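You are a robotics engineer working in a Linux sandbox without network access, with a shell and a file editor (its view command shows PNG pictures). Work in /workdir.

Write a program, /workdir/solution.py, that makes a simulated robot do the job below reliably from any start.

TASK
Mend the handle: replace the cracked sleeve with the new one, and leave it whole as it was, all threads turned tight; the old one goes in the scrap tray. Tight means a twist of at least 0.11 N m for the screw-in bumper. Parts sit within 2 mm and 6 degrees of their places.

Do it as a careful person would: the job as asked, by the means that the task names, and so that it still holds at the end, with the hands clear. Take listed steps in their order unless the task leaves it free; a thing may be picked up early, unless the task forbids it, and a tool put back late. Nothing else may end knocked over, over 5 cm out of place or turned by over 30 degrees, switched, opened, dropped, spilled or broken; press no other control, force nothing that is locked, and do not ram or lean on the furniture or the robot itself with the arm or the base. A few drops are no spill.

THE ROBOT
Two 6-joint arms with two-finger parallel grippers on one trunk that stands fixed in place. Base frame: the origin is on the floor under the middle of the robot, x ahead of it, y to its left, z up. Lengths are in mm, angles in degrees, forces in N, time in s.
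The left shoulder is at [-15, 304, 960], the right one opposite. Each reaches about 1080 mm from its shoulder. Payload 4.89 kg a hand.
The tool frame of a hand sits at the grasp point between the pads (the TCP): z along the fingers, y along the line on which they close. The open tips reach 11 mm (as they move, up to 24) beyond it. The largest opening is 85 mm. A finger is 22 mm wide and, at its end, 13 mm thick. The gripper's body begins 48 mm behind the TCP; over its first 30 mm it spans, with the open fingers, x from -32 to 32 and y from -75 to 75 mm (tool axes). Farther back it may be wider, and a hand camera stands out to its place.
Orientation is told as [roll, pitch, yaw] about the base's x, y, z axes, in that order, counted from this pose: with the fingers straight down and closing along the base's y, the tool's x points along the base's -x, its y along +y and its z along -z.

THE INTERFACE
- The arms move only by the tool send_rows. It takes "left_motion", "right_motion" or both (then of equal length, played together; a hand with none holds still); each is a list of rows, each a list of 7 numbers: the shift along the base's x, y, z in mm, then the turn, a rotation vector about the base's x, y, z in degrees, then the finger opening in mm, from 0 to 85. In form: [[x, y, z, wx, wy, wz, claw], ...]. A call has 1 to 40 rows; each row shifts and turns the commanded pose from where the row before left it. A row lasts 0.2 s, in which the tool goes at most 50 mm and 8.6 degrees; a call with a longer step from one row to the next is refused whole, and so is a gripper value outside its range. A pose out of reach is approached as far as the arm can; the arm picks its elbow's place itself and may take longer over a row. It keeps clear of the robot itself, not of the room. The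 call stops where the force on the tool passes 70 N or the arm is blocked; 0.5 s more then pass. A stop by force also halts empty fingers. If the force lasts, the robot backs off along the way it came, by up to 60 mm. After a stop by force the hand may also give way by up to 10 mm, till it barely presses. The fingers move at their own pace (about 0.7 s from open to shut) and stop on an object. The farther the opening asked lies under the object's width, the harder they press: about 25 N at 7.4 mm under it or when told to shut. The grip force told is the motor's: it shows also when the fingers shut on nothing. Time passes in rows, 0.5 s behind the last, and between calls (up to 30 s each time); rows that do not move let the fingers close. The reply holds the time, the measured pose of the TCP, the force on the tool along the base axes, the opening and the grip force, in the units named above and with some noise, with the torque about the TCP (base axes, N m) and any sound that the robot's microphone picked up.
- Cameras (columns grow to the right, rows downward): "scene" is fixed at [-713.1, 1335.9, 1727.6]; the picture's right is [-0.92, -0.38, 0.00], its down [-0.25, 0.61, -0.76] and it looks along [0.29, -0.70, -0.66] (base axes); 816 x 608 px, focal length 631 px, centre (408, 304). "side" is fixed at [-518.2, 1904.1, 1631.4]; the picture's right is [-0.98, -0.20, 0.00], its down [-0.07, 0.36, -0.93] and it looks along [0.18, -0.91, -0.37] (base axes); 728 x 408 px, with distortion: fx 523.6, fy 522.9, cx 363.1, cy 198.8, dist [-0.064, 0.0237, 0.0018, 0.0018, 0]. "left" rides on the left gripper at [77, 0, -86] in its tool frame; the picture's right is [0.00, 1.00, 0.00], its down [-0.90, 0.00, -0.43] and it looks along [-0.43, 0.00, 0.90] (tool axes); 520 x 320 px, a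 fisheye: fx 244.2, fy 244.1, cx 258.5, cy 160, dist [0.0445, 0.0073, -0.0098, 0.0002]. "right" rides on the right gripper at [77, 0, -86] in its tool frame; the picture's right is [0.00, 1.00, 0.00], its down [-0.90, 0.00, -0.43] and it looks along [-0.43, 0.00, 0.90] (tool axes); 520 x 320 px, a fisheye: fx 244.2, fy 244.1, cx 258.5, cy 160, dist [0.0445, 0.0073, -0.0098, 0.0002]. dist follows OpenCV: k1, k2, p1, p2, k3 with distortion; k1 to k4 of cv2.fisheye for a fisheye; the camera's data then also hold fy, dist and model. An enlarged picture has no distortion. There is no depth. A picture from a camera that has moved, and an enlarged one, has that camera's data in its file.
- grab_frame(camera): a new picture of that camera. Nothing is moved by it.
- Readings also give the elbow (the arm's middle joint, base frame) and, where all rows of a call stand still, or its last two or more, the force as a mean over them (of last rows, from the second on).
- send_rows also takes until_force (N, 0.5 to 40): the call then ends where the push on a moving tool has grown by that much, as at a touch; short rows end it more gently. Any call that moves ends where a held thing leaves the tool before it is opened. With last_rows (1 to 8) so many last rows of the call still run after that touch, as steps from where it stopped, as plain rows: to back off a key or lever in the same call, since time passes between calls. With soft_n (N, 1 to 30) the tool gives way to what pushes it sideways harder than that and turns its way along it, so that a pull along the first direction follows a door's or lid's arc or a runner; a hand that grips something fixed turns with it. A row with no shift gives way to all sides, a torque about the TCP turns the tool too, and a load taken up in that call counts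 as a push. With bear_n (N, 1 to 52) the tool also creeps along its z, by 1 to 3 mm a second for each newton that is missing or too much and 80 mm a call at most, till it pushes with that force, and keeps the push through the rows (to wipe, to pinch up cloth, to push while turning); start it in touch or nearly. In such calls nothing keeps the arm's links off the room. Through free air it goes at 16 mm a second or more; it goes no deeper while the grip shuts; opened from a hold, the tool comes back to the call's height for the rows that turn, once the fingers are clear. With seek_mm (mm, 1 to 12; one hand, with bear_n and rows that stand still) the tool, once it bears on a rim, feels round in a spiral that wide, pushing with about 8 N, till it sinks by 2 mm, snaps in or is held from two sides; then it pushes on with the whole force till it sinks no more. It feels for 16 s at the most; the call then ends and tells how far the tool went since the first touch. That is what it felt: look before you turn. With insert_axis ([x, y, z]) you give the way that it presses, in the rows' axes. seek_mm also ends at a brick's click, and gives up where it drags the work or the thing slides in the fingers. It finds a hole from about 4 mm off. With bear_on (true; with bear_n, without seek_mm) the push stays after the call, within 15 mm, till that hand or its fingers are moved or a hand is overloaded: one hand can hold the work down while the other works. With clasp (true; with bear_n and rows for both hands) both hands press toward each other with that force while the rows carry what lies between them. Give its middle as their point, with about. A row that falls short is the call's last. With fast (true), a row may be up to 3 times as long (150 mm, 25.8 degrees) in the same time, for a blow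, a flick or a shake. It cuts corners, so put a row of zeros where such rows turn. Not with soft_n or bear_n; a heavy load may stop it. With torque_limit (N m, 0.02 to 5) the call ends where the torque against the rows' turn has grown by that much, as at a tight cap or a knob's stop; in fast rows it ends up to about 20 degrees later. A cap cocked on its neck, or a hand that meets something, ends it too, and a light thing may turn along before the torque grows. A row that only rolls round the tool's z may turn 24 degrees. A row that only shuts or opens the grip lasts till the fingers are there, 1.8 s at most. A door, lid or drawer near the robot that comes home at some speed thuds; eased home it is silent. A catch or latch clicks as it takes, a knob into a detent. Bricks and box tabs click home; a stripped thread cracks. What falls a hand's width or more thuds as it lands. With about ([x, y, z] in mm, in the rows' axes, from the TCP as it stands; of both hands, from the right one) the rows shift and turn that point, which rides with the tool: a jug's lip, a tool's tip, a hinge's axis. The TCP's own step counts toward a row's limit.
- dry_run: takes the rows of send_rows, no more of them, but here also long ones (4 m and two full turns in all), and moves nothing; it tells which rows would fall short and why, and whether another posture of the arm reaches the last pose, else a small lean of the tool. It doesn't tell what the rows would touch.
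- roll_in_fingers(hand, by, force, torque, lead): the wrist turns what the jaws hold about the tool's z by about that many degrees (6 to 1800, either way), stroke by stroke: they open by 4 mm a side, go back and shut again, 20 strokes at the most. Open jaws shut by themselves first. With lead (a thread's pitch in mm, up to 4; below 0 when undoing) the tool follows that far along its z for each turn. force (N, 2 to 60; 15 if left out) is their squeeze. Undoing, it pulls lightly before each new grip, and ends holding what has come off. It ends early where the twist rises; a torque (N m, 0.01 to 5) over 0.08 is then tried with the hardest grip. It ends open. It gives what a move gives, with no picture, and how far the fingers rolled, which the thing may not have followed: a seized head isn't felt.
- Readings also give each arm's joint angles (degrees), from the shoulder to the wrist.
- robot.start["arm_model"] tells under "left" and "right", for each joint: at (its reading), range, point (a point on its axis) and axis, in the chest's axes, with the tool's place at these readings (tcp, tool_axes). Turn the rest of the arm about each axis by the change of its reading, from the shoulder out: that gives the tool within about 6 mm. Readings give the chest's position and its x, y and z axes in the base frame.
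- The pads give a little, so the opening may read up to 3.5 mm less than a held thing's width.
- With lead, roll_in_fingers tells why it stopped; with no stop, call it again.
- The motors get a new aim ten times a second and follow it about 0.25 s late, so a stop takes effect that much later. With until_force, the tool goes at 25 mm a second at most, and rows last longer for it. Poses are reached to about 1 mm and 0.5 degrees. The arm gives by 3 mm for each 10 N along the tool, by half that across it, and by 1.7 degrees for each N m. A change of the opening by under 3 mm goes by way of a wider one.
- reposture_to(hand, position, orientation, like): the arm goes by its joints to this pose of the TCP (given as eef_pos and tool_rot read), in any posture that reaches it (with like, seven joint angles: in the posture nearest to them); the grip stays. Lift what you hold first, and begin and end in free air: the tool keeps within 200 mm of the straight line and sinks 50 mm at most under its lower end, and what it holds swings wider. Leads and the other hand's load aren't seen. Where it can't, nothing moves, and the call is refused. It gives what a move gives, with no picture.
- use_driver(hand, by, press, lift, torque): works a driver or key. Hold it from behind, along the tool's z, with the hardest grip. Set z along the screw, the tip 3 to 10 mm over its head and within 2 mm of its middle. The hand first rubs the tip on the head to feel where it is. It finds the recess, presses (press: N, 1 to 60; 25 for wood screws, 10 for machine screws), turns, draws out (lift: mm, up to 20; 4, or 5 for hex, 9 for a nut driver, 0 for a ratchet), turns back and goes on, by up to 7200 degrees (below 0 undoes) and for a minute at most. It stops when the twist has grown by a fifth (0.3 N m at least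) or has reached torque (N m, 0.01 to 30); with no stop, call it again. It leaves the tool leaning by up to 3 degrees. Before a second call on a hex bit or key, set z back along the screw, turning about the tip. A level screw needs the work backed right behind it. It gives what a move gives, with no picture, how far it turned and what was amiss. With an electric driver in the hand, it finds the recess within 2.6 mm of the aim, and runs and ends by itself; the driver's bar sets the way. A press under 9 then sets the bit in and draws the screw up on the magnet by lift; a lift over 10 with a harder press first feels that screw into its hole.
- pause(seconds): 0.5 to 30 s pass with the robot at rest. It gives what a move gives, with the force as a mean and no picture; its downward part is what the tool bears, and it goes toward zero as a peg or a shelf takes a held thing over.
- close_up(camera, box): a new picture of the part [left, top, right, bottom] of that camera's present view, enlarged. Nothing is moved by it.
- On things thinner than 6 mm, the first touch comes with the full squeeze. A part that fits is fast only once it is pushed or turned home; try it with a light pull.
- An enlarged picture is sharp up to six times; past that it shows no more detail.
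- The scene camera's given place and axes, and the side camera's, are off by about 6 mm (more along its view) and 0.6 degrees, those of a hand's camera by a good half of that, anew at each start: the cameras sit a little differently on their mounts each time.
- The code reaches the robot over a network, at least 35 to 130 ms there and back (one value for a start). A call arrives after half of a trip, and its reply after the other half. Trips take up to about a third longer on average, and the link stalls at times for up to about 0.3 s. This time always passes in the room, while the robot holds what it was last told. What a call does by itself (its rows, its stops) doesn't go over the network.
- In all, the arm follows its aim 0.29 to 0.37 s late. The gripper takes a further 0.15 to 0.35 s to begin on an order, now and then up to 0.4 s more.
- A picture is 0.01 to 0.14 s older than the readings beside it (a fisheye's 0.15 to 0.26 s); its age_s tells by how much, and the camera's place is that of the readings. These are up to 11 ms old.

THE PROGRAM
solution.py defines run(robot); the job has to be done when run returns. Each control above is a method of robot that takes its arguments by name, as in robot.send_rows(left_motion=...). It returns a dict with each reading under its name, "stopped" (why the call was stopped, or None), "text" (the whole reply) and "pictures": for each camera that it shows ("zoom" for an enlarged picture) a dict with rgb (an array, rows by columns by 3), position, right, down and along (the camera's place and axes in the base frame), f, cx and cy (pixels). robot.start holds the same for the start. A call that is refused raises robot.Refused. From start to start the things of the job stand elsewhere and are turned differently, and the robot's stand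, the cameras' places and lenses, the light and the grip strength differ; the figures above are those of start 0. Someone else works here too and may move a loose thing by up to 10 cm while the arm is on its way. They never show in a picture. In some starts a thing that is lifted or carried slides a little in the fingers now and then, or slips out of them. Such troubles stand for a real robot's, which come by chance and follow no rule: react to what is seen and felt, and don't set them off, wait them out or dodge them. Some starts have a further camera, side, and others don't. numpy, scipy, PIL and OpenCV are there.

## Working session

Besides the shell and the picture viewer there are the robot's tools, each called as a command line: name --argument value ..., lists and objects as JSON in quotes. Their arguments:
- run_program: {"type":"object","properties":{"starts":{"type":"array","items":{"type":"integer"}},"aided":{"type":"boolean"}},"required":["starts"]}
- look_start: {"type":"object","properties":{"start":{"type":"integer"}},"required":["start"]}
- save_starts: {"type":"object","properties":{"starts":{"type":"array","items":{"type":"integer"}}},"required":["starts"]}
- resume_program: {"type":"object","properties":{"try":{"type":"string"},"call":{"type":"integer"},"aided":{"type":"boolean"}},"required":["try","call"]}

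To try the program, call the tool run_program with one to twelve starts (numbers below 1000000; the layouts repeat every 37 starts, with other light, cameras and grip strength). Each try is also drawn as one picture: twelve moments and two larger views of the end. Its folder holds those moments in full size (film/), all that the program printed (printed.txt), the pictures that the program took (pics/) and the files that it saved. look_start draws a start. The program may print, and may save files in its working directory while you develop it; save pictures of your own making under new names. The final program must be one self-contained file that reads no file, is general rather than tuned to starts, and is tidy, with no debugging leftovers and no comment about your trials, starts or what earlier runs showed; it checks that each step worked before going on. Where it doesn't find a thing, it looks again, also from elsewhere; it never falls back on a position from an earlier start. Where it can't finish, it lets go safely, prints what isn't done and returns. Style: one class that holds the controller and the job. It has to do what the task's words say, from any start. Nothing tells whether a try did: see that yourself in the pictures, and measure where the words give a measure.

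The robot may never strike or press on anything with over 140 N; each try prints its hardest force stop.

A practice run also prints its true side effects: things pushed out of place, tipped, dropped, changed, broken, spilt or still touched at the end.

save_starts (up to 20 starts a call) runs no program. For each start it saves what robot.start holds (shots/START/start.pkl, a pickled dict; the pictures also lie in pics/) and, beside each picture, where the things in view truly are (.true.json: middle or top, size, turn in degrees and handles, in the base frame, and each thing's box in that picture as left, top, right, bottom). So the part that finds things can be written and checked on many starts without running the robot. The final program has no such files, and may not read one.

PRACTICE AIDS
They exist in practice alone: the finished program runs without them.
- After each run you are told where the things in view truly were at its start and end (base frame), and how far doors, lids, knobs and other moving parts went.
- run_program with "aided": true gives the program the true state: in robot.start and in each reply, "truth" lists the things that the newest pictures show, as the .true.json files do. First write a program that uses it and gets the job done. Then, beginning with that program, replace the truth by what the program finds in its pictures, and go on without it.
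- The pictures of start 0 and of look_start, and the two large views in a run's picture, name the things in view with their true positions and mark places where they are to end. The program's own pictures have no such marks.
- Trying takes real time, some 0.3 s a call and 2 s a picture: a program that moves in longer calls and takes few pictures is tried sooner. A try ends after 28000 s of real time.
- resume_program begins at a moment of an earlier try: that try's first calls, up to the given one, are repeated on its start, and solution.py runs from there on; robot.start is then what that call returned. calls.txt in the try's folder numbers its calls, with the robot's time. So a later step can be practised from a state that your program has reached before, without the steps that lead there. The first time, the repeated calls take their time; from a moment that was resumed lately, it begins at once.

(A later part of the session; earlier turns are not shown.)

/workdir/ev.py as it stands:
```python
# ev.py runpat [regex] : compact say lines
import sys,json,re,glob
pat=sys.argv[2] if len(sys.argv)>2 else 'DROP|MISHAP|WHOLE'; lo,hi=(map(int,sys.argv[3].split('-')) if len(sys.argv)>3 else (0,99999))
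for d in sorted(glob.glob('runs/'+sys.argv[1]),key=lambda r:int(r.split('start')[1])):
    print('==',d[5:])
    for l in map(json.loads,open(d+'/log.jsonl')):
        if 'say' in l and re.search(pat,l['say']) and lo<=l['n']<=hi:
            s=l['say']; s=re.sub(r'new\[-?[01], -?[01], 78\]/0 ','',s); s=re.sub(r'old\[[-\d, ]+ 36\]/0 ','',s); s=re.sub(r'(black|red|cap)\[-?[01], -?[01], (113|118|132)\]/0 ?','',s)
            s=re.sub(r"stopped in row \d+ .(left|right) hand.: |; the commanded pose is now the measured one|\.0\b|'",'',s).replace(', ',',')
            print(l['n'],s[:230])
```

run_program --starts '[100,101,102,103,104,105,106,107,108,109,110,111]' --aided true

```text
start 100: the program ran to its end; ended at 513 s after 231 calls; force stops 0; side effects: none; picture: runs/027_start100/film.png
truly, at the start (base frame, mm): sleeve middle [863.0, 124.0, 772.0], turned 65.0 degrees; black stitch ring middle [773.0, 334.0, 853.0], turned -45.0 degrees; cream butt cap middle [773.0, 334.0, 872.0], turned -45.0 degrees; screw-in bumper middle [773.0, 334.0, 875.0], turned -45.0 degrees; cracked sleeve middle [773.0, 334.0, 818.0], turned -45.0 degrees; scrap tray top [701.0, 251.0, 744.0], turned 114.0 degrees; nickel joint pin middle [512.0, 412.0, 788.0], turned -45.0 degrees; red joint protector middle [550.0, 373.0, 774.0], turned -45.0 degrees; brass joint ring middle [474.0, 450.0, 760.0], turned -45.0 degrees; black joint ring middle [436.0, 488.0, 760.0], turned -45.0 degrees; cream joint collar middle [397.0, 526.0, 766.0], turned -45.0 degrees; joint parts board middle [455.0, 469.0, 755.0], turned -45.0 degrees; purple stitch ring middle [359.0, 564.0, 761.0], turned -45.0 degrees; pin joint leaflet middle [737.0, 772.0, 873.0], turned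 -45.0 degrees
truly, at the end (base frame, mm): sleeve middle [773.0, 335.0, 818.0], turned 66.0 degrees; black stitch ring middle [773.0, 335.0, 853.0], turned -42.0 degrees; red trim ring middle [773.0, 335.0, 858.0], turned -42.0 degrees; cream butt cap middle [773.0, 335.0, 872.0], turned -41.0 degrees; screw-in bumper middle [773.0, 334.0, 875.0], turned 174.0 degrees; cracked sleeve middle [702.0, 249.0, 776.0], turned -43.0 degrees; scrap tray top [701.0, 251.0, 744.0], turned 114.0 degrees; scrap tray middle [701.0, 251.0, 754.0], turned 114.0 degrees; red joint protector middle [550.0, 373.0, 774.0], turned -45.0 degrees; handle leaflet middle [1002.0, 415.0, 873.0], turned -46.0 degrees; nickel joint pin middle [512.0, 412.0, 788.0], turned -45.0 degrees; brass joint ring middle [474.0, 450.0, 760.0], turned -45.0 degrees
The handle is mended and the cracked sleeve is in the tray.

start 101: the program ran to its end; ended at 478 s after 212 calls; force stops 0; side effects: none; picture: runs/027_start101/film.png
truly, at the start (base frame, mm): sleeve middle [599.0, -501.0, 772.0], turned -175.0 degrees; cream butt cap middle [733.0, -360.0, 872.0], turned -90.0 degrees; screw-in bumper middle [733.0, -360.0, 875.0], turned -90.0 degrees; cracked sleeve middle [733.0, -360.0, 818.0], turned -90.0 degrees; scrap tray top [583.0, -367.0, 744.0], turned 111.0 degrees; nickel joint pin middle [603.0, -121.0, 788.0], turned -90.0 degrees
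truly, at the end (base frame, mm): sleeve middle [733.0, -360.0, 818.0], turned -174.0 degrees; black stitch ring middle [733.0, -360.0, 853.0], turned -119.0 degrees; red trim ring middle [733.0, -360.0, 858.0], turned -119.0 degrees; cream butt cap middle [732.0, -360.0, 872.0], turned -119.0 degrees; screw-in bumper middle [733.0, -360.0, 875.0], turned 102.0 degrees; cracked sleeve middle [584.0, -367.0, 776.0], turned -85.0 degrees; scrap tray top [583.0, -367.0, 744.0], turned 111.0 degrees; scrap tray middle [583.0, -367.0, 754.0], turned 111.0 degrees; red joint protector middle [603.0, -175.0, 774.0], turned -90.0 degrees; nickel joint pin middle [603.0, -121.0, 788.0], turned -90.0 degrees; handle leaflet middle [995.0, -467.0, 873.0], turned -93.0 degrees; brass joint ring middle [603.0, -67.0, 760.0], turned -90.0 degrees; joint parts board middle [603.0, -40.0, 755.0], turned -90.0 degrees
The handle is mended and the cracked sleeve is in the tray.

start 102: the program ran to its end; ended at 460 s after 205 calls; force stops 0; side effects: none; picture: runs/027_start102/film.png
truly, at the start (base frame, mm): sleeve middle [962.0, 294.0, 772.0], turned -148.0 degrees; cream butt cap middle [844.0, 264.0, 872.0], turned -45.0 degrees; screw-in bumper middle [844.0, 264.0, 875.0], turned -45.0 degrees; cracked sleeve middle [844.0, 264.0, 818.0], turned -45.0 degrees; scrap tray top [934.0, 131.0, 744.0], turned -45.0 degrees; nickel joint pin middle [583.0, 341.0, 788.0], turned -45.0 degrees; brass joint ring middle [544.0, 379.0, 760.0], turned -45.0 degrees; black joint ring middle [506.0, 417.0, 760.0], turned -45.0 degrees; red joint protector middle [621.0, 303.0, 774.0], turned -45.0 degrees; cream joint collar middle [468.0, 455.0, 766.0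], turned -45.0 degrees; joint parts board middle [525.0, 398.0, 755.0], turned -45.0 degrees; purple stitch ring middle [430.0, 494.0, 761.0], turned -45.0 degrees; blue chalk box middle [366.0, 593.0, 751.0], turned -37.0 degrees
truly, at the end (base frame, mm): sleeve middle [843.0, 264.0, 818.0], turned -149.0 degrees; black stitch ring middle [844.0, 263.0, 853.0], turned -45.0 degrees; red trim ring middle [844.0, 263.0, 858.0], turned -45.0 degrees; cream butt cap middle [844.0, 263.0, 872.0], turned -45.0 degrees; screw-in bumper middle [844.0, 264.0, 875.0], turned 176.0 degrees; cracked sleeve middle [934.0, 129.0, 776.0], turned -45.0 degrees; scrap tray top [934.0, 131.0, 744.0], turned -45.0 degrees; scrap tray middle [934.0, 131.0, 754.0], turned -45.0 degrees; red joint protector middle [621.0, 303.0, 774.0], turned -45.0 degrees; nickel joint pin middle [583.0, 341.0, 788.0], turned -45.0 degrees; handle leaflet middle [1112.0, 384.0, 873.0], turned -46.0 degrees; brass joint ring middle [544.0, 379.0, 760.0], turned -45.0 degrees
The handle is mended and the cracked sleeve is in the tray.

start 103: the program ran to its end; ended at 461 s after 198 calls; force stops 0; side effects: none; picture: runs/027_start103/film.png
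truly, at the start (base frame, mm): sleeve middle [852.0, 155.0, 772.0], turned 67.0 degrees; black stitch ring middle [808.0, 370.0, 853.0], turned -45.0 degrees; cream butt cap middle [808.0, 370.0, 872.0], turned -45.0 degrees; screw-in bumper middle [808.0, 370.0, 875.0], turned -45.0 degrees; cracked sleeve middle [808.0, 370.0, 818.0], turned -45.0 degrees; scrap tray top [724.0, 250.0, 744.0], turned -115.0 degrees; nickel joint pin middle [547.0, 447.0, 788.0], turned -45.0 degrees; brass joint ring middle [509.0, 485.0, 760.0], turned -45.0 degrees; black joint ring middle [471.0, 523.0, 760.0], turned -45.0 degrees; cream joint collar middle [433.0, 561.0, 766.0], turned -45.0 degrees; red joint protector middle [585.0, 409.0, 774.0], turned -45.0 degrees; joint parts board middle [490.0, 504.0, 755.0], turned -45.0 degrees; purple stitch ring middle [395.0, 600.0, 761.0], turned -45.0 degrees; scrap tray middle [724.0, 250.0, 754.0], turned -115.0 degrees
truly, at the end (base frame, mm): sleeve middle [808.0, 370.0, 818.0], turned 68.0 degrees; black stitch ring middle [808.0, 370.0, 853.0], turned -41.0 degrees; red trim ring middle [808.0, 370.0, 858.0], turned -41.0 degrees; cream butt cap middle [809.0, 370.0, 872.0], turned -38.0 degrees; screw-in bumper middle [808.0, 370.0, 875.0], turned -180.0 degrees; cracked sleeve middle [723.0, 248.0, 776.0], turned -40.0 degrees; scrap tray top [724.0, 250.0, 744.0], turned -115.0 degrees; scrap tray middle [724.0, 250.0, 754.0], turned -115.0 degrees; red joint protector middle [585.0, 409.0, 774.0], turned -45.0 degrees; nickel joint pin middle [547.0, 447.0, 788.0], turned -45.0 degrees; handle leaflet middle [1067.0, 484.0, 873.0], turned -47.0 degrees; brass joint ring middle [509.0, 485.0, 760.0], turned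 -45.0 degrees
The handle is mended and the cracked sleeve is in the tray.

start 104: the program ran to its end; ended at 479 s after 209 calls; force stops 0; side effects: none; picture: runs/027_start104/film.png
truly, at the start (base frame, mm): sleeve middle [893.0, 121.0, 772.0], turned 28.0 degrees; cream butt cap middle [844.0, 264.0, 872.0], turned -45.0 degrees; screw-in bumper middle [844.0, 264.0, 875.0], turned -45.0 degrees; cracked sleeve middle [844.0, 264.0, 818.0], turned -45.0 degrees; scrap tray top [964.0, 186.0, 744.0], turned -45.0 degrees; nickel joint pin middle [583.0, 341.0, 788.0], turned -45.0 degrees; brass joint ring middle [544.0, 379.0, 760.0], turned -45.0 degrees; black joint ring middle [506.0, 417.0, 760.0], turned -45.0 degrees; red joint protector middle [621.0, 303.0, 774.0], turned -45.0 degrees; cream joint collar middle [468.0, 455.0, 766.0], turned -45.0 degrees; joint parts board middle [525.0, 398.0, 755.0], turned -45.0 degrees; purple stitch ring middle [430.0, 494.0, 761.0], turned -45.0 degrees
truly, at the end (base frame, mm): sleeve middle [844.0, 264.0, 818.0], turned 29.0 degrees; black stitch ring middle [843.0, 264.0, 853.0], turned -45.0 degrees; red trim ring middle [843.0, 264.0, 858.0], turned -45.0 degrees; cream butt cap middle [843.0, 264.0, 872.0], turned -45.0 degrees; screw-in bumper middle [844.0, 264.0, 875.0], turned 179.0 degrees; cracked sleeve middle [965.0, 187.0, 776.0], turned -45.0 degrees; scrap tray top [964.0, 186.0, 744.0], turned -45.0 degrees; scrap tray middle [964.0, 186.0, 754.0], turned -45.0 degrees; red joint protector middle [621.0, 303.0, 774.0], turned -45.0 degrees; nickel joint pin middle [583.0, 341.0, 788.0], turned -45.0 degrees; handle leaflet middle [1116.0, 393.0, 873.0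], turned -42.0 degrees; brass joint ring middle [544.0, 379.0, 760.0], turned -45.0 degrees
The handle is mended and the cracked sleeve is in the tray.

start 105: the program ran to its end; ended at 499 s after 208 calls; force stops 0; side effects: none; picture: runs/027_start105/film.png
truly, at the start (base frame, mm): sleeve middle [780.0, -235.0, 772.0], turned 5.0 degrees; cream butt cap middle [733.0, -360.0, 872.0], turned -90.0 degrees; screw-in bumper middle [733.0, -360.0, 875.0], turned -90.0 degrees; cracked sleeve middle [733.0, -360.0, 818.0], turned -90.0 degrees; scrap tray top [718.0, -511.0, 744.0], turned -179.0 degrees; nickel joint pin middle [603.0, -121.0, 788.0], turned -90.0 degrees; black joint ring middle [603.0, -13.0, 760.0], turned -90.0 degrees; red joint protector middle [603.0, -175.0, 774.0], turned -90.0 degrees; cream joint collar middle [603.0, 41.0, 766.0], turned -90.0 degrees
truly, at the end (base frame, mm): sleeve middle [733.0, -360.0, 818.0], turned 9.0 degrees; black stitch ring middle [733.0, -361.0, 853.0], turned -89.0 degrees; red trim ring middle [733.0, -361.0, 858.0], turned -89.0 degrees; cream butt cap middle [733.0, -361.0, 872.0], turned -89.0 degrees; screw-in bumper middle [733.0, -360.0, 875.0], turned 131.0 degrees; cracked sleeve middle [721.0, -510.0, 776.0], turned 1.0 degrees; scrap tray top [718.0, -511.0, 744.0], turned -179.0 degrees; scrap tray middle [718.0, -511.0, 754.0], turned -179.0 degrees; red joint protector middle [603.0, -175.0, 774.0], turned -90.0 degrees; nickel joint pin middle [603.0, -121.0, 788.0], turned -90.0 degrees; handle leaflet middle [1012.0, -467.0, 873.0], turned -90.0 degrees; brass joint ring middle [603.0, -67.0, 760.0], turned -90.0 degrees; black joint ring middle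 [603.0, -13.0, 760.0], turned -90.0 degrees; cream joint collar middle [603.0, 41.0, 766.0], turned -90.0 degrees; joint parts board middle [603.0, -40.0, 755.0], turned -90.0 degrees
Looking again, as the new sleeve isn't where it was.
The handle is mended and the cracked sleeve is in the tray.

start 106: the program ran to its end; ended at 464 s after 200 calls; force stops 0; side effects: none; picture: runs/027_start106/film.png
truly, at the start (base frame, mm): sleeve middle [564.0, -427.0, 772.0], turned 147.0 degrees; cream butt cap middle [683.0, -360.0, 872.0], turned -90.0 degrees; screw-in bumper middle [683.0, -360.0, 875.0], turned -90.0 degrees; cracked sleeve middle [683.0, -360.0, 818.0], turned -90.0 degrees; scrap tray top [676.0, -479.0, 744.0], turned -180.0 degrees; nickel joint pin middle [553.0, -121.0, 788.0], turned -90.0 degrees; cream joint collar middle [553.0, 41.0, 766.0], turned -90.0 degrees; black joint ring middle [553.0, -13.0, 760.0], turned -90.0 degrees; brass joint ring middle [553.0, -67.0, 760.0], turned -90.0 degrees; purple stitch ring middle [553.0, 95.0, 761.0], turned -90.0 degrees; joint parts board middle [553.0, -40.0, 755.0], turned -90.0 degrees; red joint protector middle [553.0, -175.0, 774.0], turned -90.0 degrees
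truly, at the end (base frame, mm): sleeve middle [683.0, -360.0, 818.0], turned 146.0 degrees; black stitch ring middle [683.0, -361.0, 853.0], turned -89.0 degrees; red trim ring middle [683.0, -361.0, 858.0], turned -89.0 degrees; cream butt cap middle [683.0, -361.0, 872.0], turned -90.0 degrees; screw-in bumper middle [683.0, -360.0, 875.0], turned 122.0 degrees; cracked sleeve middle [675.0, -479.0, 776.0], turned -89.0 degrees; scrap tray top [676.0, -479.0, 744.0], turned -180.0 degrees; scrap tray middle [676.0, -479.0, 754.0], turned -180.0 degrees; red joint protector middle [553.0, -175.0, 774.0], turned -90.0 degrees; nickel joint pin middle [553.0, -121.0, 788.0], turned -90.0 degrees; cream joint collar middle [553.0, 41.0, 766.0], turned -90.0 degrees; black joint ring middle [553.0, -13.0, 760.0], turned -90.0 degrees; brass joint ring middle [553.0, -67.0, 760.0], turned -90.0 degrees; purple stitch ring middle [553.0, 95.0, 761.0], turned -90.0 degrees; joint parts board middle [553.0, -40.0, 755.0], turned -90.0 degrees; handle leaflet middle [987.0, -464.0, 873.0], turned -86.0 degrees
The handle is mended and the cracked sleeve is in the tray.

start 107: the program ran to its end; ended at 482 s after 208 calls; force stops 0; side effects: none; picture: runs/027_start107/film.png
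truly, at the start (base frame, mm): sleeve middle [701.0, 190.0, 772.0], turned 46.0 degrees; black stitch ring middle [844.0, 264.0, 853.0], turned -45.0 degrees; cream butt cap middle [844.0, 264.0, 872.0], turned -45.0 degrees; screw-in bumper middle [844.0, 264.0, 875.0], turned -45.0 degrees; cracked sleeve middle [844.0, 264.0, 818.0], turned -45.0 degrees; scrap tray top [964.0, 186.0, 744.0], turned -45.0 degrees; cream joint collar middle [468.0, 455.0, 766.0], turned -45.0 degrees; black joint ring middle [506.0, 417.0, 760.0], turned -45.0 degrees; purple stitch ring middle [430.0, 494.0, 761.0], turned -45.0 degrees; nickel joint pin middle [583.0, 341.0, 788.0], turned -45.0 degrees; brass joint ring middle [544.0, 379.0, 760.0], turned -45.0 degrees; joint parts board middle [525.0, 398.0, 755.0], turned -45.0 degrees; red joint protector middle [621.0, 303.0, 774.0], turned -45.0 degrees; blue chalk box middle [366.0, 593.0, 751.0], turned -37.0 degrees; green tip tin middle [433.0, 660.0, 748.0], turned -51.0 degrees
truly, at the end (base frame, mm): sleeve middle [844.0, 264.0, 818.0], turned 56.0 degrees; black stitch ring middle [843.0, 264.0, 853.0], turned -45.0 degrees; red trim ring middle [843.0, 264.0, 858.0], turned -45.0 degrees; cream butt cap middle [843.0, 264.0, 872.0], turned -45.0 degrees; screw-in bumper middle [844.0, 264.0, 875.0], turned 176.0 degrees; cracked sleeve middle [964.0, 186.0, 776.0], turned -45.0 degrees; scrap tray top [964.0, 186.0, 744.0], turned -45.0 degrees; scrap tray middle [964.0, 186.0, 754.0], turned -45.0 degrees; red joint protector middle [621.0, 303.0, 774.0], turned -45.0 degrees; nickel joint pin middle [583.0, 341.0, 788.0], turned -45.0 degrees; handle leaflet middle [1137.0, 405.0, 873.0], turned -42.0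 degrees; brass joint ring middle [544.0, 379.0, 760.0], turned -45.0 degrees
The handle is mended and the cracked sleeve is in the tray.

start 108: the program ran to its end; ended at 449 s after 203 calls; force stops 0; side effects: none; picture: runs/027_start108/film.png
truly, at the start (base frame, mm): sleeve middle [830.0, 401.0, 772.0], turned 173.0 degrees; black stitch ring middle [737.0, 370.0, 853.0], turned -45.0 degrees; cream butt cap middle [737.0, 370.0, 872.0], turned -45.0 degrees; screw-in bumper middle [737.0, 370.0, 875.0], turned -45.0 degrees; cracked sleeve middle [737.0, 370.0, 818.0], turned -45.0 degrees; scrap tray top [728.0, 210.0, 744.0], turned 12.0 degrees; nickel joint pin middle [477.0, 447.0, 788.0], turned -45.0 degrees; cream joint collar middle [362.0, 562.0, 766.0], turned -45.0 degrees; black joint ring middle [400.0, 523.0, 760.0], turned -45.0 degrees; brass joint ring middle [438.0, 485.0, 760.0], turned -45.0 degrees; red joint protector middle [515.0, 409.0, 774.0], turned -45.0 degrees; joint parts board middle [419.0, 504.0, 755.0], turned -45.0 degrees; purple stitch ring middle [324.0, 600.0, 761.0], turned -45.0 degrees
truly, at the end (base frame, mm): sleeve middle [737.0, 370.0, 818.0], turned 172.0 degrees; black stitch ring middle [738.0, 369.0, 853.0], turned -43.0 degrees; red trim ring middle [738.0, 369.0, 858.0], turned -43.0 degrees; cream butt cap middle [737.0, 370.0, 872.0], turned -44.0 degrees; screw-in bumper middle [737.0, 370.0, 875.0], turned 179.0 degrees; cracked sleeve middle [728.0, 210.0, 776.0], turned -40.0 degrees; scrap tray top [728.0, 210.0, 744.0], turned 12.0 degrees; scrap tray middle [728.0, 210.0, 754.0], turned 12.0 degrees; red joint protector middle [515.0, 409.0, 774.0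], turned -45.0 degrees; nickel joint pin middle [477.0, 447.0, 788.0], turned -45.0 degrees; handle leaflet middle [1008.0, 503.0, 873.0], turned -44.0 degrees; brass joint ring middle [438.0, 485.0, 760.0], turned -45.0 degrees
The handle is mended and the cracked sleeve is in the tray.

start 109: the program ran to its end; ended at 465 s after 209 calls; force stops 0; side effects: none; picture: runs/027_start109/film.png
truly, at the start (base frame, mm): sleeve middle [780.0, 161.0, 772.0], turned 141.0 degrees; black stitch ring middle [844.0, 264.0, 853.0], turned -45.0 degrees; cream butt cap middle [844.0, 264.0, 872.0], turned -45.0 degrees; screw-in bumper middle [844.0, 264.0, 875.0], turned -45.0 degrees; cracked sleeve middle [844.0, 264.0, 818.0], turned -45.0 degrees; scrap tray top [928.0, 87.0, 744.0], turned 164.0 degrees; nickel joint pin middle [583.0, 341.0, 788.0], turned -45.0 degrees; red joint protector middle [621.0, 303.0, 774.0], turned -45.0 degrees; brass joint ring middle [544.0, 379.0, 760.0], turned -45.0 degrees; black joint ring middle [506.0, 417.0, 760.0], turned -45.0 degrees; cream joint collar middle [468.0, 455.0, 766.0], turned -45.0 degrees; joint parts board middle [525.0, 398.0, 755.0], turned -45.0 degrees; purple stitch ring middle [430.0, 494.0, 761.0], turned -45.0 degrees; pin joint leaflet middle [807.0, 701.0, 873.0], turned -45.0 degrees; blue chalk box middle [366.0, 593.0, 751.0], turned -37.0 degrees
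truly, at the end (base frame, mm): sleeve middle [844.0, 264.0, 818.0], turned 141.0 degrees; black stitch ring middle [844.0, 264.0, 853.0], turned -45.0 degrees; red trim ring middle [844.0, 264.0, 858.0], turned -45.0 degrees; cream butt cap middle [844.0, 264.0, 872.0], turned -45.0 degrees; screw-in bumper middle [844.0, 264.0, 875.0], turned 177.0 degrees; cracked sleeve middle [928.0, 87.0, 776.0], turned -45.0 degrees; scrap tray top [928.0, 87.0, 744.0], turned 164.0 degrees; scrap tray middle [928.0, 87.0, 754.0], turned 164.0 degrees; red joint protector middle [621.0, 303.0, 774.0], turned -45.0 degrees; nickel joint pin middle [583.0, 341.0, 788.0], turned -45.0 degrees; handle leaflet middle [1102.0, 370.0, 873.0], turned -48.0 degrees; brass joint ring middle [544.0, 379.0, 760.0], turned -45.0 degrees
The handle is mended and the cracked sleeve is in the tray.

start 110: the program ran to its end; ended at 461 s after 202 calls; force stops 0; side effects: none; picture: runs/027_start110/film.png
truly, at the start (base frame, mm): sleeve middle [809.0, 220.0, 772.0], turned -17.0 degrees; cream butt cap middle [844.0, 335.0, 872.0], turned -45.0 degrees; screw-in bumper middle [844.0, 335.0, 875.0], turned -45.0 degrees; cracked sleeve middle [844.0, 335.0, 818.0], turned -45.0 degrees; scrap tray top [964.0, 257.0, 744.0], turned -45.0 degrees; nickel joint pin middle [583.0, 412.0, 788.0], turned -45.0 degrees; red joint protector middle [621.0, 373.0, 774.0], turned -45.0 degrees; brass joint ring middle [544.0, 450.0, 760.0], turned -45.0 degrees; black joint ring middle [506.0, 488.0, 760.0], turned -45.0 degrees; cream joint collar middle [468.0, 526.0, 766.0], turned -45.0 degrees; joint parts board middle [525.0, 469.0, 755.0], turned -45.0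 degrees; purple stitch ring middle [430.0, 564.0, 761.0], turned -45.0 degrees
truly, at the end (base frame, mm): sleeve middle [843.0, 334.0, 818.0], turned -15.0 degrees; black stitch ring middle [844.0, 335.0, 853.0], turned -43.0 degrees; red trim ring middle [844.0, 335.0, 858.0], turned -43.0 degrees; cream butt cap middle [844.0, 335.0, 872.0], turned -43.0 degrees; screw-in bumper middle [844.0, 335.0, 875.0], turned 169.0 degrees; cracked sleeve middle [963.0, 256.0, 776.0], turned -44.0 degrees; scrap tray top [964.0, 257.0, 744.0], turned -45.0 degrees; scrap tray middle [964.0, 257.0, 754.0], turned -45.0 degrees; red joint protector middle [621.0, 373.0, 774.0], turned -45.0 degrees; nickel joint pin middle [583.0, 412.0, 788.0], turned -45.0 degrees; handle leaflet middle [1106.0, 442.0, 873.0], turned -44.0 degrees; brass joint ring middle [544.0, 450.0, 760.0], turned -45.0 degrees
The handle is mended and the cracked sleeve is in the tray.

start 111: the program ran to its end; ended at 710 s after 329 calls; force stops 0; side effects: none; picture: runs/027_start111/film.png
truly, at the start (base frame, mm): sleeve middle [824.0, -313.0, 772.0], turned -81.0 degrees; cream butt cap middle [733.0, -310.0, 872.0], turned -90.0 degrees; screw-in bumper middle [733.0, -310.0, 875.0], turned -90.0 degrees; cracked sleeve middle [733.0, -310.0, 818.0], turned -90.0 degrees; scrap tray top [763.0, -450.0, 744.0], turned -90.0 degrees; nickel joint pin middle [603.0, -71.0, 788.0], turned -90.0 degrees; red joint protector middle [603.0, -125.0, 774.0], turned -90.0 degrees; brass joint ring middle [603.0, -17.0, 760.0], turned -90.0 degrees; black joint ring middle [603.0, 37.0, 760.0], turned -90.0 degrees; joint parts board middle [603.0, 10.0, 755.0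], turned -90.0 degrees; cream joint collar middle [603.0, 91.0, 766.0], turned -90.0 degrees; purple stitch ring middle [603.0, 145.0, 761.0], turned -90.0 degrees
truly, at the end (base frame, mm): sleeve middle [733.0, -310.0, 818.0], turned 93.0 degrees; black stitch ring middle [733.0, -310.0, 853.0], turned -90.0 degrees; red trim ring middle [733.0, -310.0, 858.0], turned -90.0 degrees; cream butt cap middle [733.0, -310.0, 872.0], turned -91.0 degrees; screw-in bumper middle [733.0, -310.0, 875.0], turned 137.0 degrees; cracked sleeve middle [760.0, -451.0, 776.0], turned 2.0 degrees; scrap tray top [761.0, -451.0, 744.0], turned -89.0 degrees; scrap tray middle [761.0, -451.0, 754.0], turned -89.0 degrees; red joint protector middle [603.0, -125.0, 774.0], turned -90.0 degrees; nickel joint pin middle [603.0, -71.0, 788.0], turned -90.0 degrees; handle leaflet middle [969.0, -413.0, 873.0], turned -91.0 degrees; brass joint ring middle [603.0, -17.0, 760.0], turned -90.0 degrees; black joint ring middle [603.0, 37.0, 760.0], turned -90.0 degrees; joint parts board middle [603.0, 10.0, 755.0], turned -90.0 degrees; cream joint collar middle [603.0, 91.0, 766.0], turned -90.0 degrees; purple stitch ring middle [603.0, 145.0, 761.0], turned -90.0 degrees
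Looking again, as stopped in row 8 (right hand): the held thing left the tool; the commanded pose is now the measured one.
Looking again, as the fingers met something on their way to the new sleeve.
Looking again, as the fingers met something on their way to the new sleeve.
The handle is mended and the cracked sleeve is in the tray.
```

```bash
cd /workdir; python ev.py '027_start111' 'MISHAP|examine|hover|set down|tray|drag' 110-280 | cut -c1-210; python showlog.py 027_start111 roll b | cut -c1-600; for s in 100 101 102 103 104 105 106 107 108 109 110; do python showlog.py 027_start$s roll | grep -v "#" | grep -oE "T-?[0-9.]+ |STOP.{0,70}" | tr '\n' ' '; echo; done
```

```text
== 027_start111
115 MISHAP put_on the held thing left the tool tcp [41,-3,210] 21.8 new[102,-64,16]/90 black[-119,-21,3]/0 red[-119,-21,8]/0 cap[-119,-21,22]/0 bumper[-119,-20,26]/0
122 verify tray 0.9 11304.79 [1,-1]
126 examine new (new,) [100.98,-64.49,15.5] [12,90] 0.95 4252.46 [(-170,1,0),(4044,1,90)]
129 drag (new,) 2.19 [27.73,-10] [-0.5,0.86,0]
137 verify tray 0.89 11183.91 [3,-3]
141 examine new (new,) [93.97,-54.97,15.5] [12,90] 0.95 4209.48 [(1585,1,0),(3995,1,90)]
144 hover (new,) 0.9 2104.87 [1.25,-1.75,-0.5] [12,-25]
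146 MISHAP lift the fingers met something on their way to the new sleeve tcp [101,-54,41] 47.3 new[96,-55,15]/90 black[-119,-21,3]/0 red[-119,-21,8]/0 cap[-119,-21,22]/0 bumper[-119,-20,26]/0
152 verify tray 0.91 11266.62 [2,-3]
156 examine new (new,) [94.97,-54.44,15.5] [12,90] 0.95 4266.03 [(532,1,0),(4035,1,90)]
160 examine cap (black,red,cap,bumper) [-119,-20.49,17.5] [0,0] 0.87 3270.77 [(2552,2,0),(2582,3,0),(2853,4,0)]
163 hover (new,) 0.9 2115.08 [0.5,-1.5,0] [12,-25]
165 MISHAP lift the fingers met something on their way to the new sleeve tcp [101,-56,38] 47.3 new[96,-55,15]/90 black[-119,-21,3]/0 red[-119,-21,8]/0 cap[-119,-21,22]/0 bumper[-119,-20,26]/0
171 verify tray 0.89 11215.72 [0,-4]
175 examine new (new,) [93.97,-55.47,15.5] [12,90] 0.95 4186.86 [(1596,1,0),(3991,1,90)]
179 examine cap (black,red,cap,bumper) [-120.03,-19.48,17.5] [0,0] 0.85 3252.68 [(2521,2,0),(2556,3,0),(2774,4,0)]
182 hover (new,) 0.91 2099.37 [1.75,0,-0.5] [12,-25]
200 set down -0.67
207 verify tray 0.89 11292.06 [1,-4]
211 examine new (new,) [-120.15,-140.46,15.5] [72,90] 0.98 4175.55 [(3074,1,0),(4106,1,90)]
214 hover (new,) 0.94 2140.21 [-0.5,0.25,0] [72,-45]
227 set down -1.07
234 verify tray 0.9 11304.79 [1,-2]
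238 examine new (new,) [-159.5,59.52,32] [0,0] 0.96 3947.1 [(1312,1,90),(3771,1,0)]
241 hover (new,) 0.86 1629.7 [-0.25,0,0] [-2.27,0]
261 verify tray 0.89 11272.98 [1,-4]
264 hover (black,red,cap,bumper) 0.89 1371.31 [0.5,-0.5,0] [-2.27,0]
  # 2 leaflet [138.0, -110.0, 0.0] 0.38 0.68 41098.52
  # 10 leaflet [137.0, -110.0, 0.0] 0.38 0.68 44367.04
  # 10 calib [0.87, 0.7, 0.85, 0.85] [0.78, 4.87, -0.05, -0.29, 0.05, -0.06] [-2.23, 0.86, 2.03, 0.46, 1.62, -1.29, -0.57, -0.13]
  # 10 ERR handle [-0.51, -0.83]
  # 12 inspect ('old', 'black', 'red', 'cap', 'bumper') 0.0 0.84 [0.25, 0.75]
  # 14 tray [33.99, -142.97, 0.0] 90.0 0.93 12824.08
  # 16 tray2 [29.97, -139.99, 0.0] 90.0 0.96 13842.64
  # 16 guess new [92.51, -3.14, 32.0] [0.0, 0.0] 0.85 1504.19
  # 20 examine new ('new',) [91.51, -2.15, 32.0] [0.0, 0.0] 0.98 3938.05 [(3018, 1, 90), (3855, 1, 0)]
  # 72 sag black -2.25 0.83 1646.7
  # 72 ERR load black [1.61, 0.15, -0.6] tilt 0
  # 74 sag black -0.75 0.84 1786.13
  # 74 ERR load black [0.02, 0.41, 1.6] tilt 0
  # 75 spot [18.34] [2153.13]
  # 76 set down 0.7
  # 81 inspect ('old',) 0 0.77 [-1.25, -0.75]
  # 83 verify tray 0.91 13264.2 [1.0, -1.0]
  # 83 verify ('new',) 0.9 1622.24 [-1.0, 0.0]
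  # 83 verify ('black', 'red', 'cap', 'bumper') 0.72 833.39 [0.0, -2.0]
  # 92 sag old -4.5 0.65 1747.3
  # 92 ERR load old [1.07, -1.02, 0.61] tilt 0
  # 94 sag old -0.75 0.37 1650.23
  # 94 ERR load old [0.52, -0.35, 0.13] tilt 0
  # 95 tray check 0.94 6958.14 [0.0, -1.0, 1.0]
  # 96 set down 0.4
  # 101 inspect () 0 0.66 [-0.75, -0.25]
  # 103 verify tray 0.9 11177.55 [3.0, -3.0]
  # 103 verify ('new',) 0.86 1724.03 [1.0, -2.0]
  # 103 verify ('black', 'red', 'cap', 'bumper') 0.72 839.75 [0.0, -2.0]
  # 103 verify ('old',) 0.6 1685.86 [2.0, -4.0]
  # 106 hover ('new',) 0.99 1640.7 [0.0, -0.75, 0.0] [-47.27, -0.0]
  # 114 sag new -0.75 0.89 2139.12
  # 114 ERR load new [-0.92, -1.38, 0.71] tilt 0
  # 115 MISHAP put_on stopped in row 8 (right hand): the held thing left the tool; the commanded pose is now the measured one tcp [41.0, -3.0, 210.0] 21.8 new[102, -64, 16]/90 old[30, -139, 36]/0 black[-119, -21, 3]/0 red[-119, -21, 8]/0 cap[-119, -21, 22]/0 bumper[-119, -20, 26]/0
  # 120 inspect () 0 0.62 [-0.25, 1.25]
  # 122 verify tray 0.9 11304.79 [1.0, -1.0]
  # 122 verify ('black', 'red', 'cap', 'bumper') 0.75 827.02 [-1.0, -2.0]
  # 122 verify ('old',) 0.59 1660.41 [0.0, 0.0]
  # 122 guess new [101.98, -64.99, 15.5] [13.5, 90.0] 0.94 2177.12
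  # 126 examine new ('new',) [100.98, -64.49, 15.5] [12.0, 90.0] 0.95 4252.46 [(-170, 1, 0), (4044, 1, 90)]
  # 129 drag ('new',) 2.19 [27.73, -10.0] [-0.5, 0.86, 0.0]
  # 135 inspect () 0 0.63 [0.0, -0.25]
  # 137 verify tray 0.89 11183.91 [3.0, -3.0]
  # 137 verify ('black', 'red', 'cap', 'bumper') 0.75 833.39 [0.0, -4.0]
  # 137 verify ('old',) 0.58 1673.13 [2.0, -4.0]
  # 137 guess new [95.48, -57.46, 15.5] [13.5, 90.0] 0.96 2165.81
  # 141 examine new ('new',) [93.97, -54.97, 15.5] [12.0, 90.0] 0.95 4209.48 [(1585, 1, 0), (3995, 1, 90)]
  # 144 hover ('new',) 0.9 2104.87 [1.25, -1.75, -0.5] [12.0, -25.0]
  # 146 MISHAP lift the fingers met something on their way to the new sleeve tcp [101.0, -54.0, 41.0] 47.3 new[96, -55, 15]/90 old[29, -139, 36]/0 black[-119, -21, 3]/0 red[-119, -21, 8]/0 cap[-119, -21, 22]/0 bumper[-119, -20, 26]/0
  # 150 inspect () 0 0.67 [-0.5, 1.25]
  # 152 verify tray 0.91 11266.62 [2.0, -3.0]
  # 152 verify ('old',) 0.59 1673.13 [2.0, -4.0]
  # 152 guess new [96.98, -56.43, 15.5] [12.0, 90.0] 0.96 2143.19
  # 156 examine new ('new',) [94.97, -54.44, 15.5] [12.0, 90.0] 0.95 4266.03 [(532, 1, 0), (4035, 1, 90)]
  # 156 guess cap [-119.49, -22.0, 12.5] [0.0, 180.0] 0.36 757.75
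  # 160 examine cap ('black', 'red', 'cap', 'bumper') [-119.0, -20.49, 17.5] [0.0, 0.0] 0.87 3270.77 [(2552, 2, 0), (2582, 3, 0), (2853, 4, 0)]
  # 160 guess cap [81.0, -200.87, 15.5] [99.0, 90.0] -0.54 486.32
  # 160 guess cap [74.03, -202.41, 12.5] [0.0, 0.0] -0.5 537.21
  # 160 guess cap [78.05, -202.88, 15.5] [-3.0, 90.0] -0.51 542.87
  # 163 hover ('new',) 0.9 2115.08 [0.5, -1.5, 0.0] [12.0, -25.0]
  # 165 MISHAP lift the fingers met something on their way to the new sleeve tcp [101.0, -56.0, 38.0] 47.3 new[96, -55, 15]/90 old[28, -140, 36]/0 black[-119, -21, 3]/0 red[-119, -21, 8]/0 cap[-119, -21, 22]/0 bumper[-119, -20, 26]/0
  # 169 inspect () 0 0.64 [0.5, 0.5]
  # 171 verify tray 0.89 11215.72 [0.0, -4.0]
  # 171 verify ('old',) 0.59 1692.22 [-2.0, -4.0]
  # 171 guess new [94.48, -57.97, 15.5] [12.0, 90.0] 0.95 2160.16
  # 175 examine new ('new',) [93.97, -55.47, 15.5] [12.0, 90.0] 0.95 4186.86 [(1596, 1, 0), (3991, 1, 90)]
  # 175 guess cap [-121.51, -23.99, 12.5] [0.0, 180.0] 0.4 757.75
  # 179 examine cap ('black', 'red', 'cap', 'bumper') [-120.03, -19.48, 17.5] [0.0, 0.0] 0.85 3252.68 [(2521, 2, 0), (2556, 3, 0), (2774, 4, 0)]
  # 179 guess cap [-60.46, 118.98, 15.5] [330.0, 90.0] -0.29 819.96
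  # 179 guess cap [-56.5, 119.0, 15.5] [319.5, 90.0] -0.29 859.54
  # 179 guess cap [11.47, 44.0, 45.5] [111.0, 90.0] -0.46 831.27
  # 182 hover ('new',) 0.91 2099.37 [1.75, 0.0, -0.5] [12.0, -25.0]
  # 196 sag new 1.5 0.7 2365.03
  # 196 ERR load new [-1.11, 0.96, -0.3] tilt 89
  # 198 sag new 3.0 0.76 2299.73
  # 198 ERR load new [-1.51, -0.13, 0.01] tilt 89
  # 199 spot [0.45] [48.41]
  # 200 set down -0.67
  # 205 inspect () 0 0.61 [-1.0, 0.25]
  # 207 verify tray 0.89 11292.06 [1.0, -4.0]
  # 207 verify ('old',) 0.6 1673.13 [1.0, -5.0]
  # 207 verify ('black', 'red', 'cap', 'bumper') 0.74 839.75 [1.0, -2.0]
  # 207 guess new [-120.63, -144.96, 15.5] [73.5, 90.0] 0.99 2358.08
  # 211 examine new ('new',) [-120.15, -140.46, 15.5] [72.0, 90.0] 0.98 4175.55 [(3074, 1, 0), (4106, 1, 90)]
  # 214 hover ('new',) 0.94 2140.21 [-0.5, 0.25, 0.0] [72.0, -45.0]
  # 223 sag new 0.0 0.86 2477.99
  # 223 ERR load new [1.14, -0.33, -0.84] tilt 90
  # 225 sag new -0.75 0.63 2253.84
  # 225 ERR load new [0.63, -1.5, -0.48] tilt 179
  # 226 spot [21.15] [2451.32]
  # 227 set down -1.07
  # 232 inspect () 0 0.6 [-0.75, 0.0]
  # 234 verify tray 0.9 11304.79 [1.0, -2.0]
  # 234 verify ('old',) 0.6 1692.22 [0.0, -2.0]
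  # 234 verify ('black', 'red', 'cap', 'bumper') 0.75 846.11 [1.0, -2.0]
  # 234 guess new [-161.01, 61.02, 32.0] [0.0, 0.0] 0.66 1492.88
  # 238 examine new ('new',) [-159.5, 59.52, 32.0] [0.0, 0.0] 0.96 3947.1 [(1312, 1, 90), (3771, 1, 0)]
  # 241 hover ('new',) 0.86 1629.7 [-0.25, 0.0, 0.0] [-2.27, 0.0]
  # 249 sag new -2.25 0.83 2185.0
  # 249 ERR load new [0.16, 0.11, -0.6] tilt 180
  # 251 sag new 1.5 0.74 2068.52
  # 251 ERR load new [-0.57, 0.83, -1.3] tilt 180
  # 254 put on new 35.9
  # 259 inspect ('new',) 0 0.73 [0.25, 1.5]
  # 261 verify tray 0.89 11272.98 [1.0, -4.0]
  # 261 verify ('old',) 0.57 1673.13 [0.0, -3.0]
  # 261 verify ('black', 'red', 'cap', 'bumper') 0.74 833.39 [0.0, -3.0]
  # 264 hover ('black', 'red', 'cap', 'bumper') 0.89 1371.31 [0.5, -0.5, 0.0] [-2.27, 0.0]
  # 279 sag black -0.75 0.84 1789.66
  # 279 ERR load black [-0.5, -0.61, 0.7] tilt 0
  # 281 sag black -2.25 0.78 1477.26
  # 281 ERR load black [0.39, -0.74, 0.3] tilt 0
  # 284 put on black 24.7
  # 286 sought [1.77, -0.29, -0.4]
  # 292 inspect ('new', 'black', 'red', 'cap', 'bumper') 9.5 0.82 [1.25, -0.5]
  # 294 verify tray 0.9 11215.72 [2.0, -3.0]
  # 294 verify ('old',) 0.57 1679.5 [0.0, -3.0]
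322 screw_in roll by=900 force=20 torque=0.25 lead=1.5 t700 p 733.1,-310.1,911 y10 F 0.5,0.1,-0.1 T0.01 g39/0.1 STOP the twist at the wrist rose to the torque asked for ['fingers rolled: 383.0', 'strokes: 5'] |b 733,-310,875 y137
  # 327 inspect ('new', 'black', 'red', 'cap', 'bumper') -0.25 0.83 [1.0, 0.75]
  # 329 verify tray 0.88 11342.96 [-1.0, -4.0]
  # 329 verify ('old',) 0.62 1679.5 [-1.0, -5.0]
T-0.01  STOP the twist at the wrist rose to the torque asked for ['fingers rolled: 
T0.02  STOP the twist at the wrist rose to the torque asked for ['fingers rolled: 
T-0.01  STOP the twist at the wrist rose to the torque asked for ['fingers rolled: 
T-0.01  STOP the twist at the wrist rose to the torque asked for ['fingers rolled: 
T0.02  STOP the twist at the wrist rose to the torque asked for ['fingers rolled: 
T0.02  STOP the twist at the wrist rose to the torque asked for ['fingers rolled: 
T0.02  STOP the twist at the wrist rose to the torque asked for ['fingers rolled: 
T0.01  STOP the twist at the wrist rose to the torque asked for ['fingers rolled: 
T0.01  STOP the twist at the wrist rose to the torque asked for ['fingers rolled: 
T-0.02  STOP the twist at the wrist rose to the torque asked for ['fingers rolled: 
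T0  STOP the twist at the wrist rose to the torque asked for ['fingers rolled: 
```

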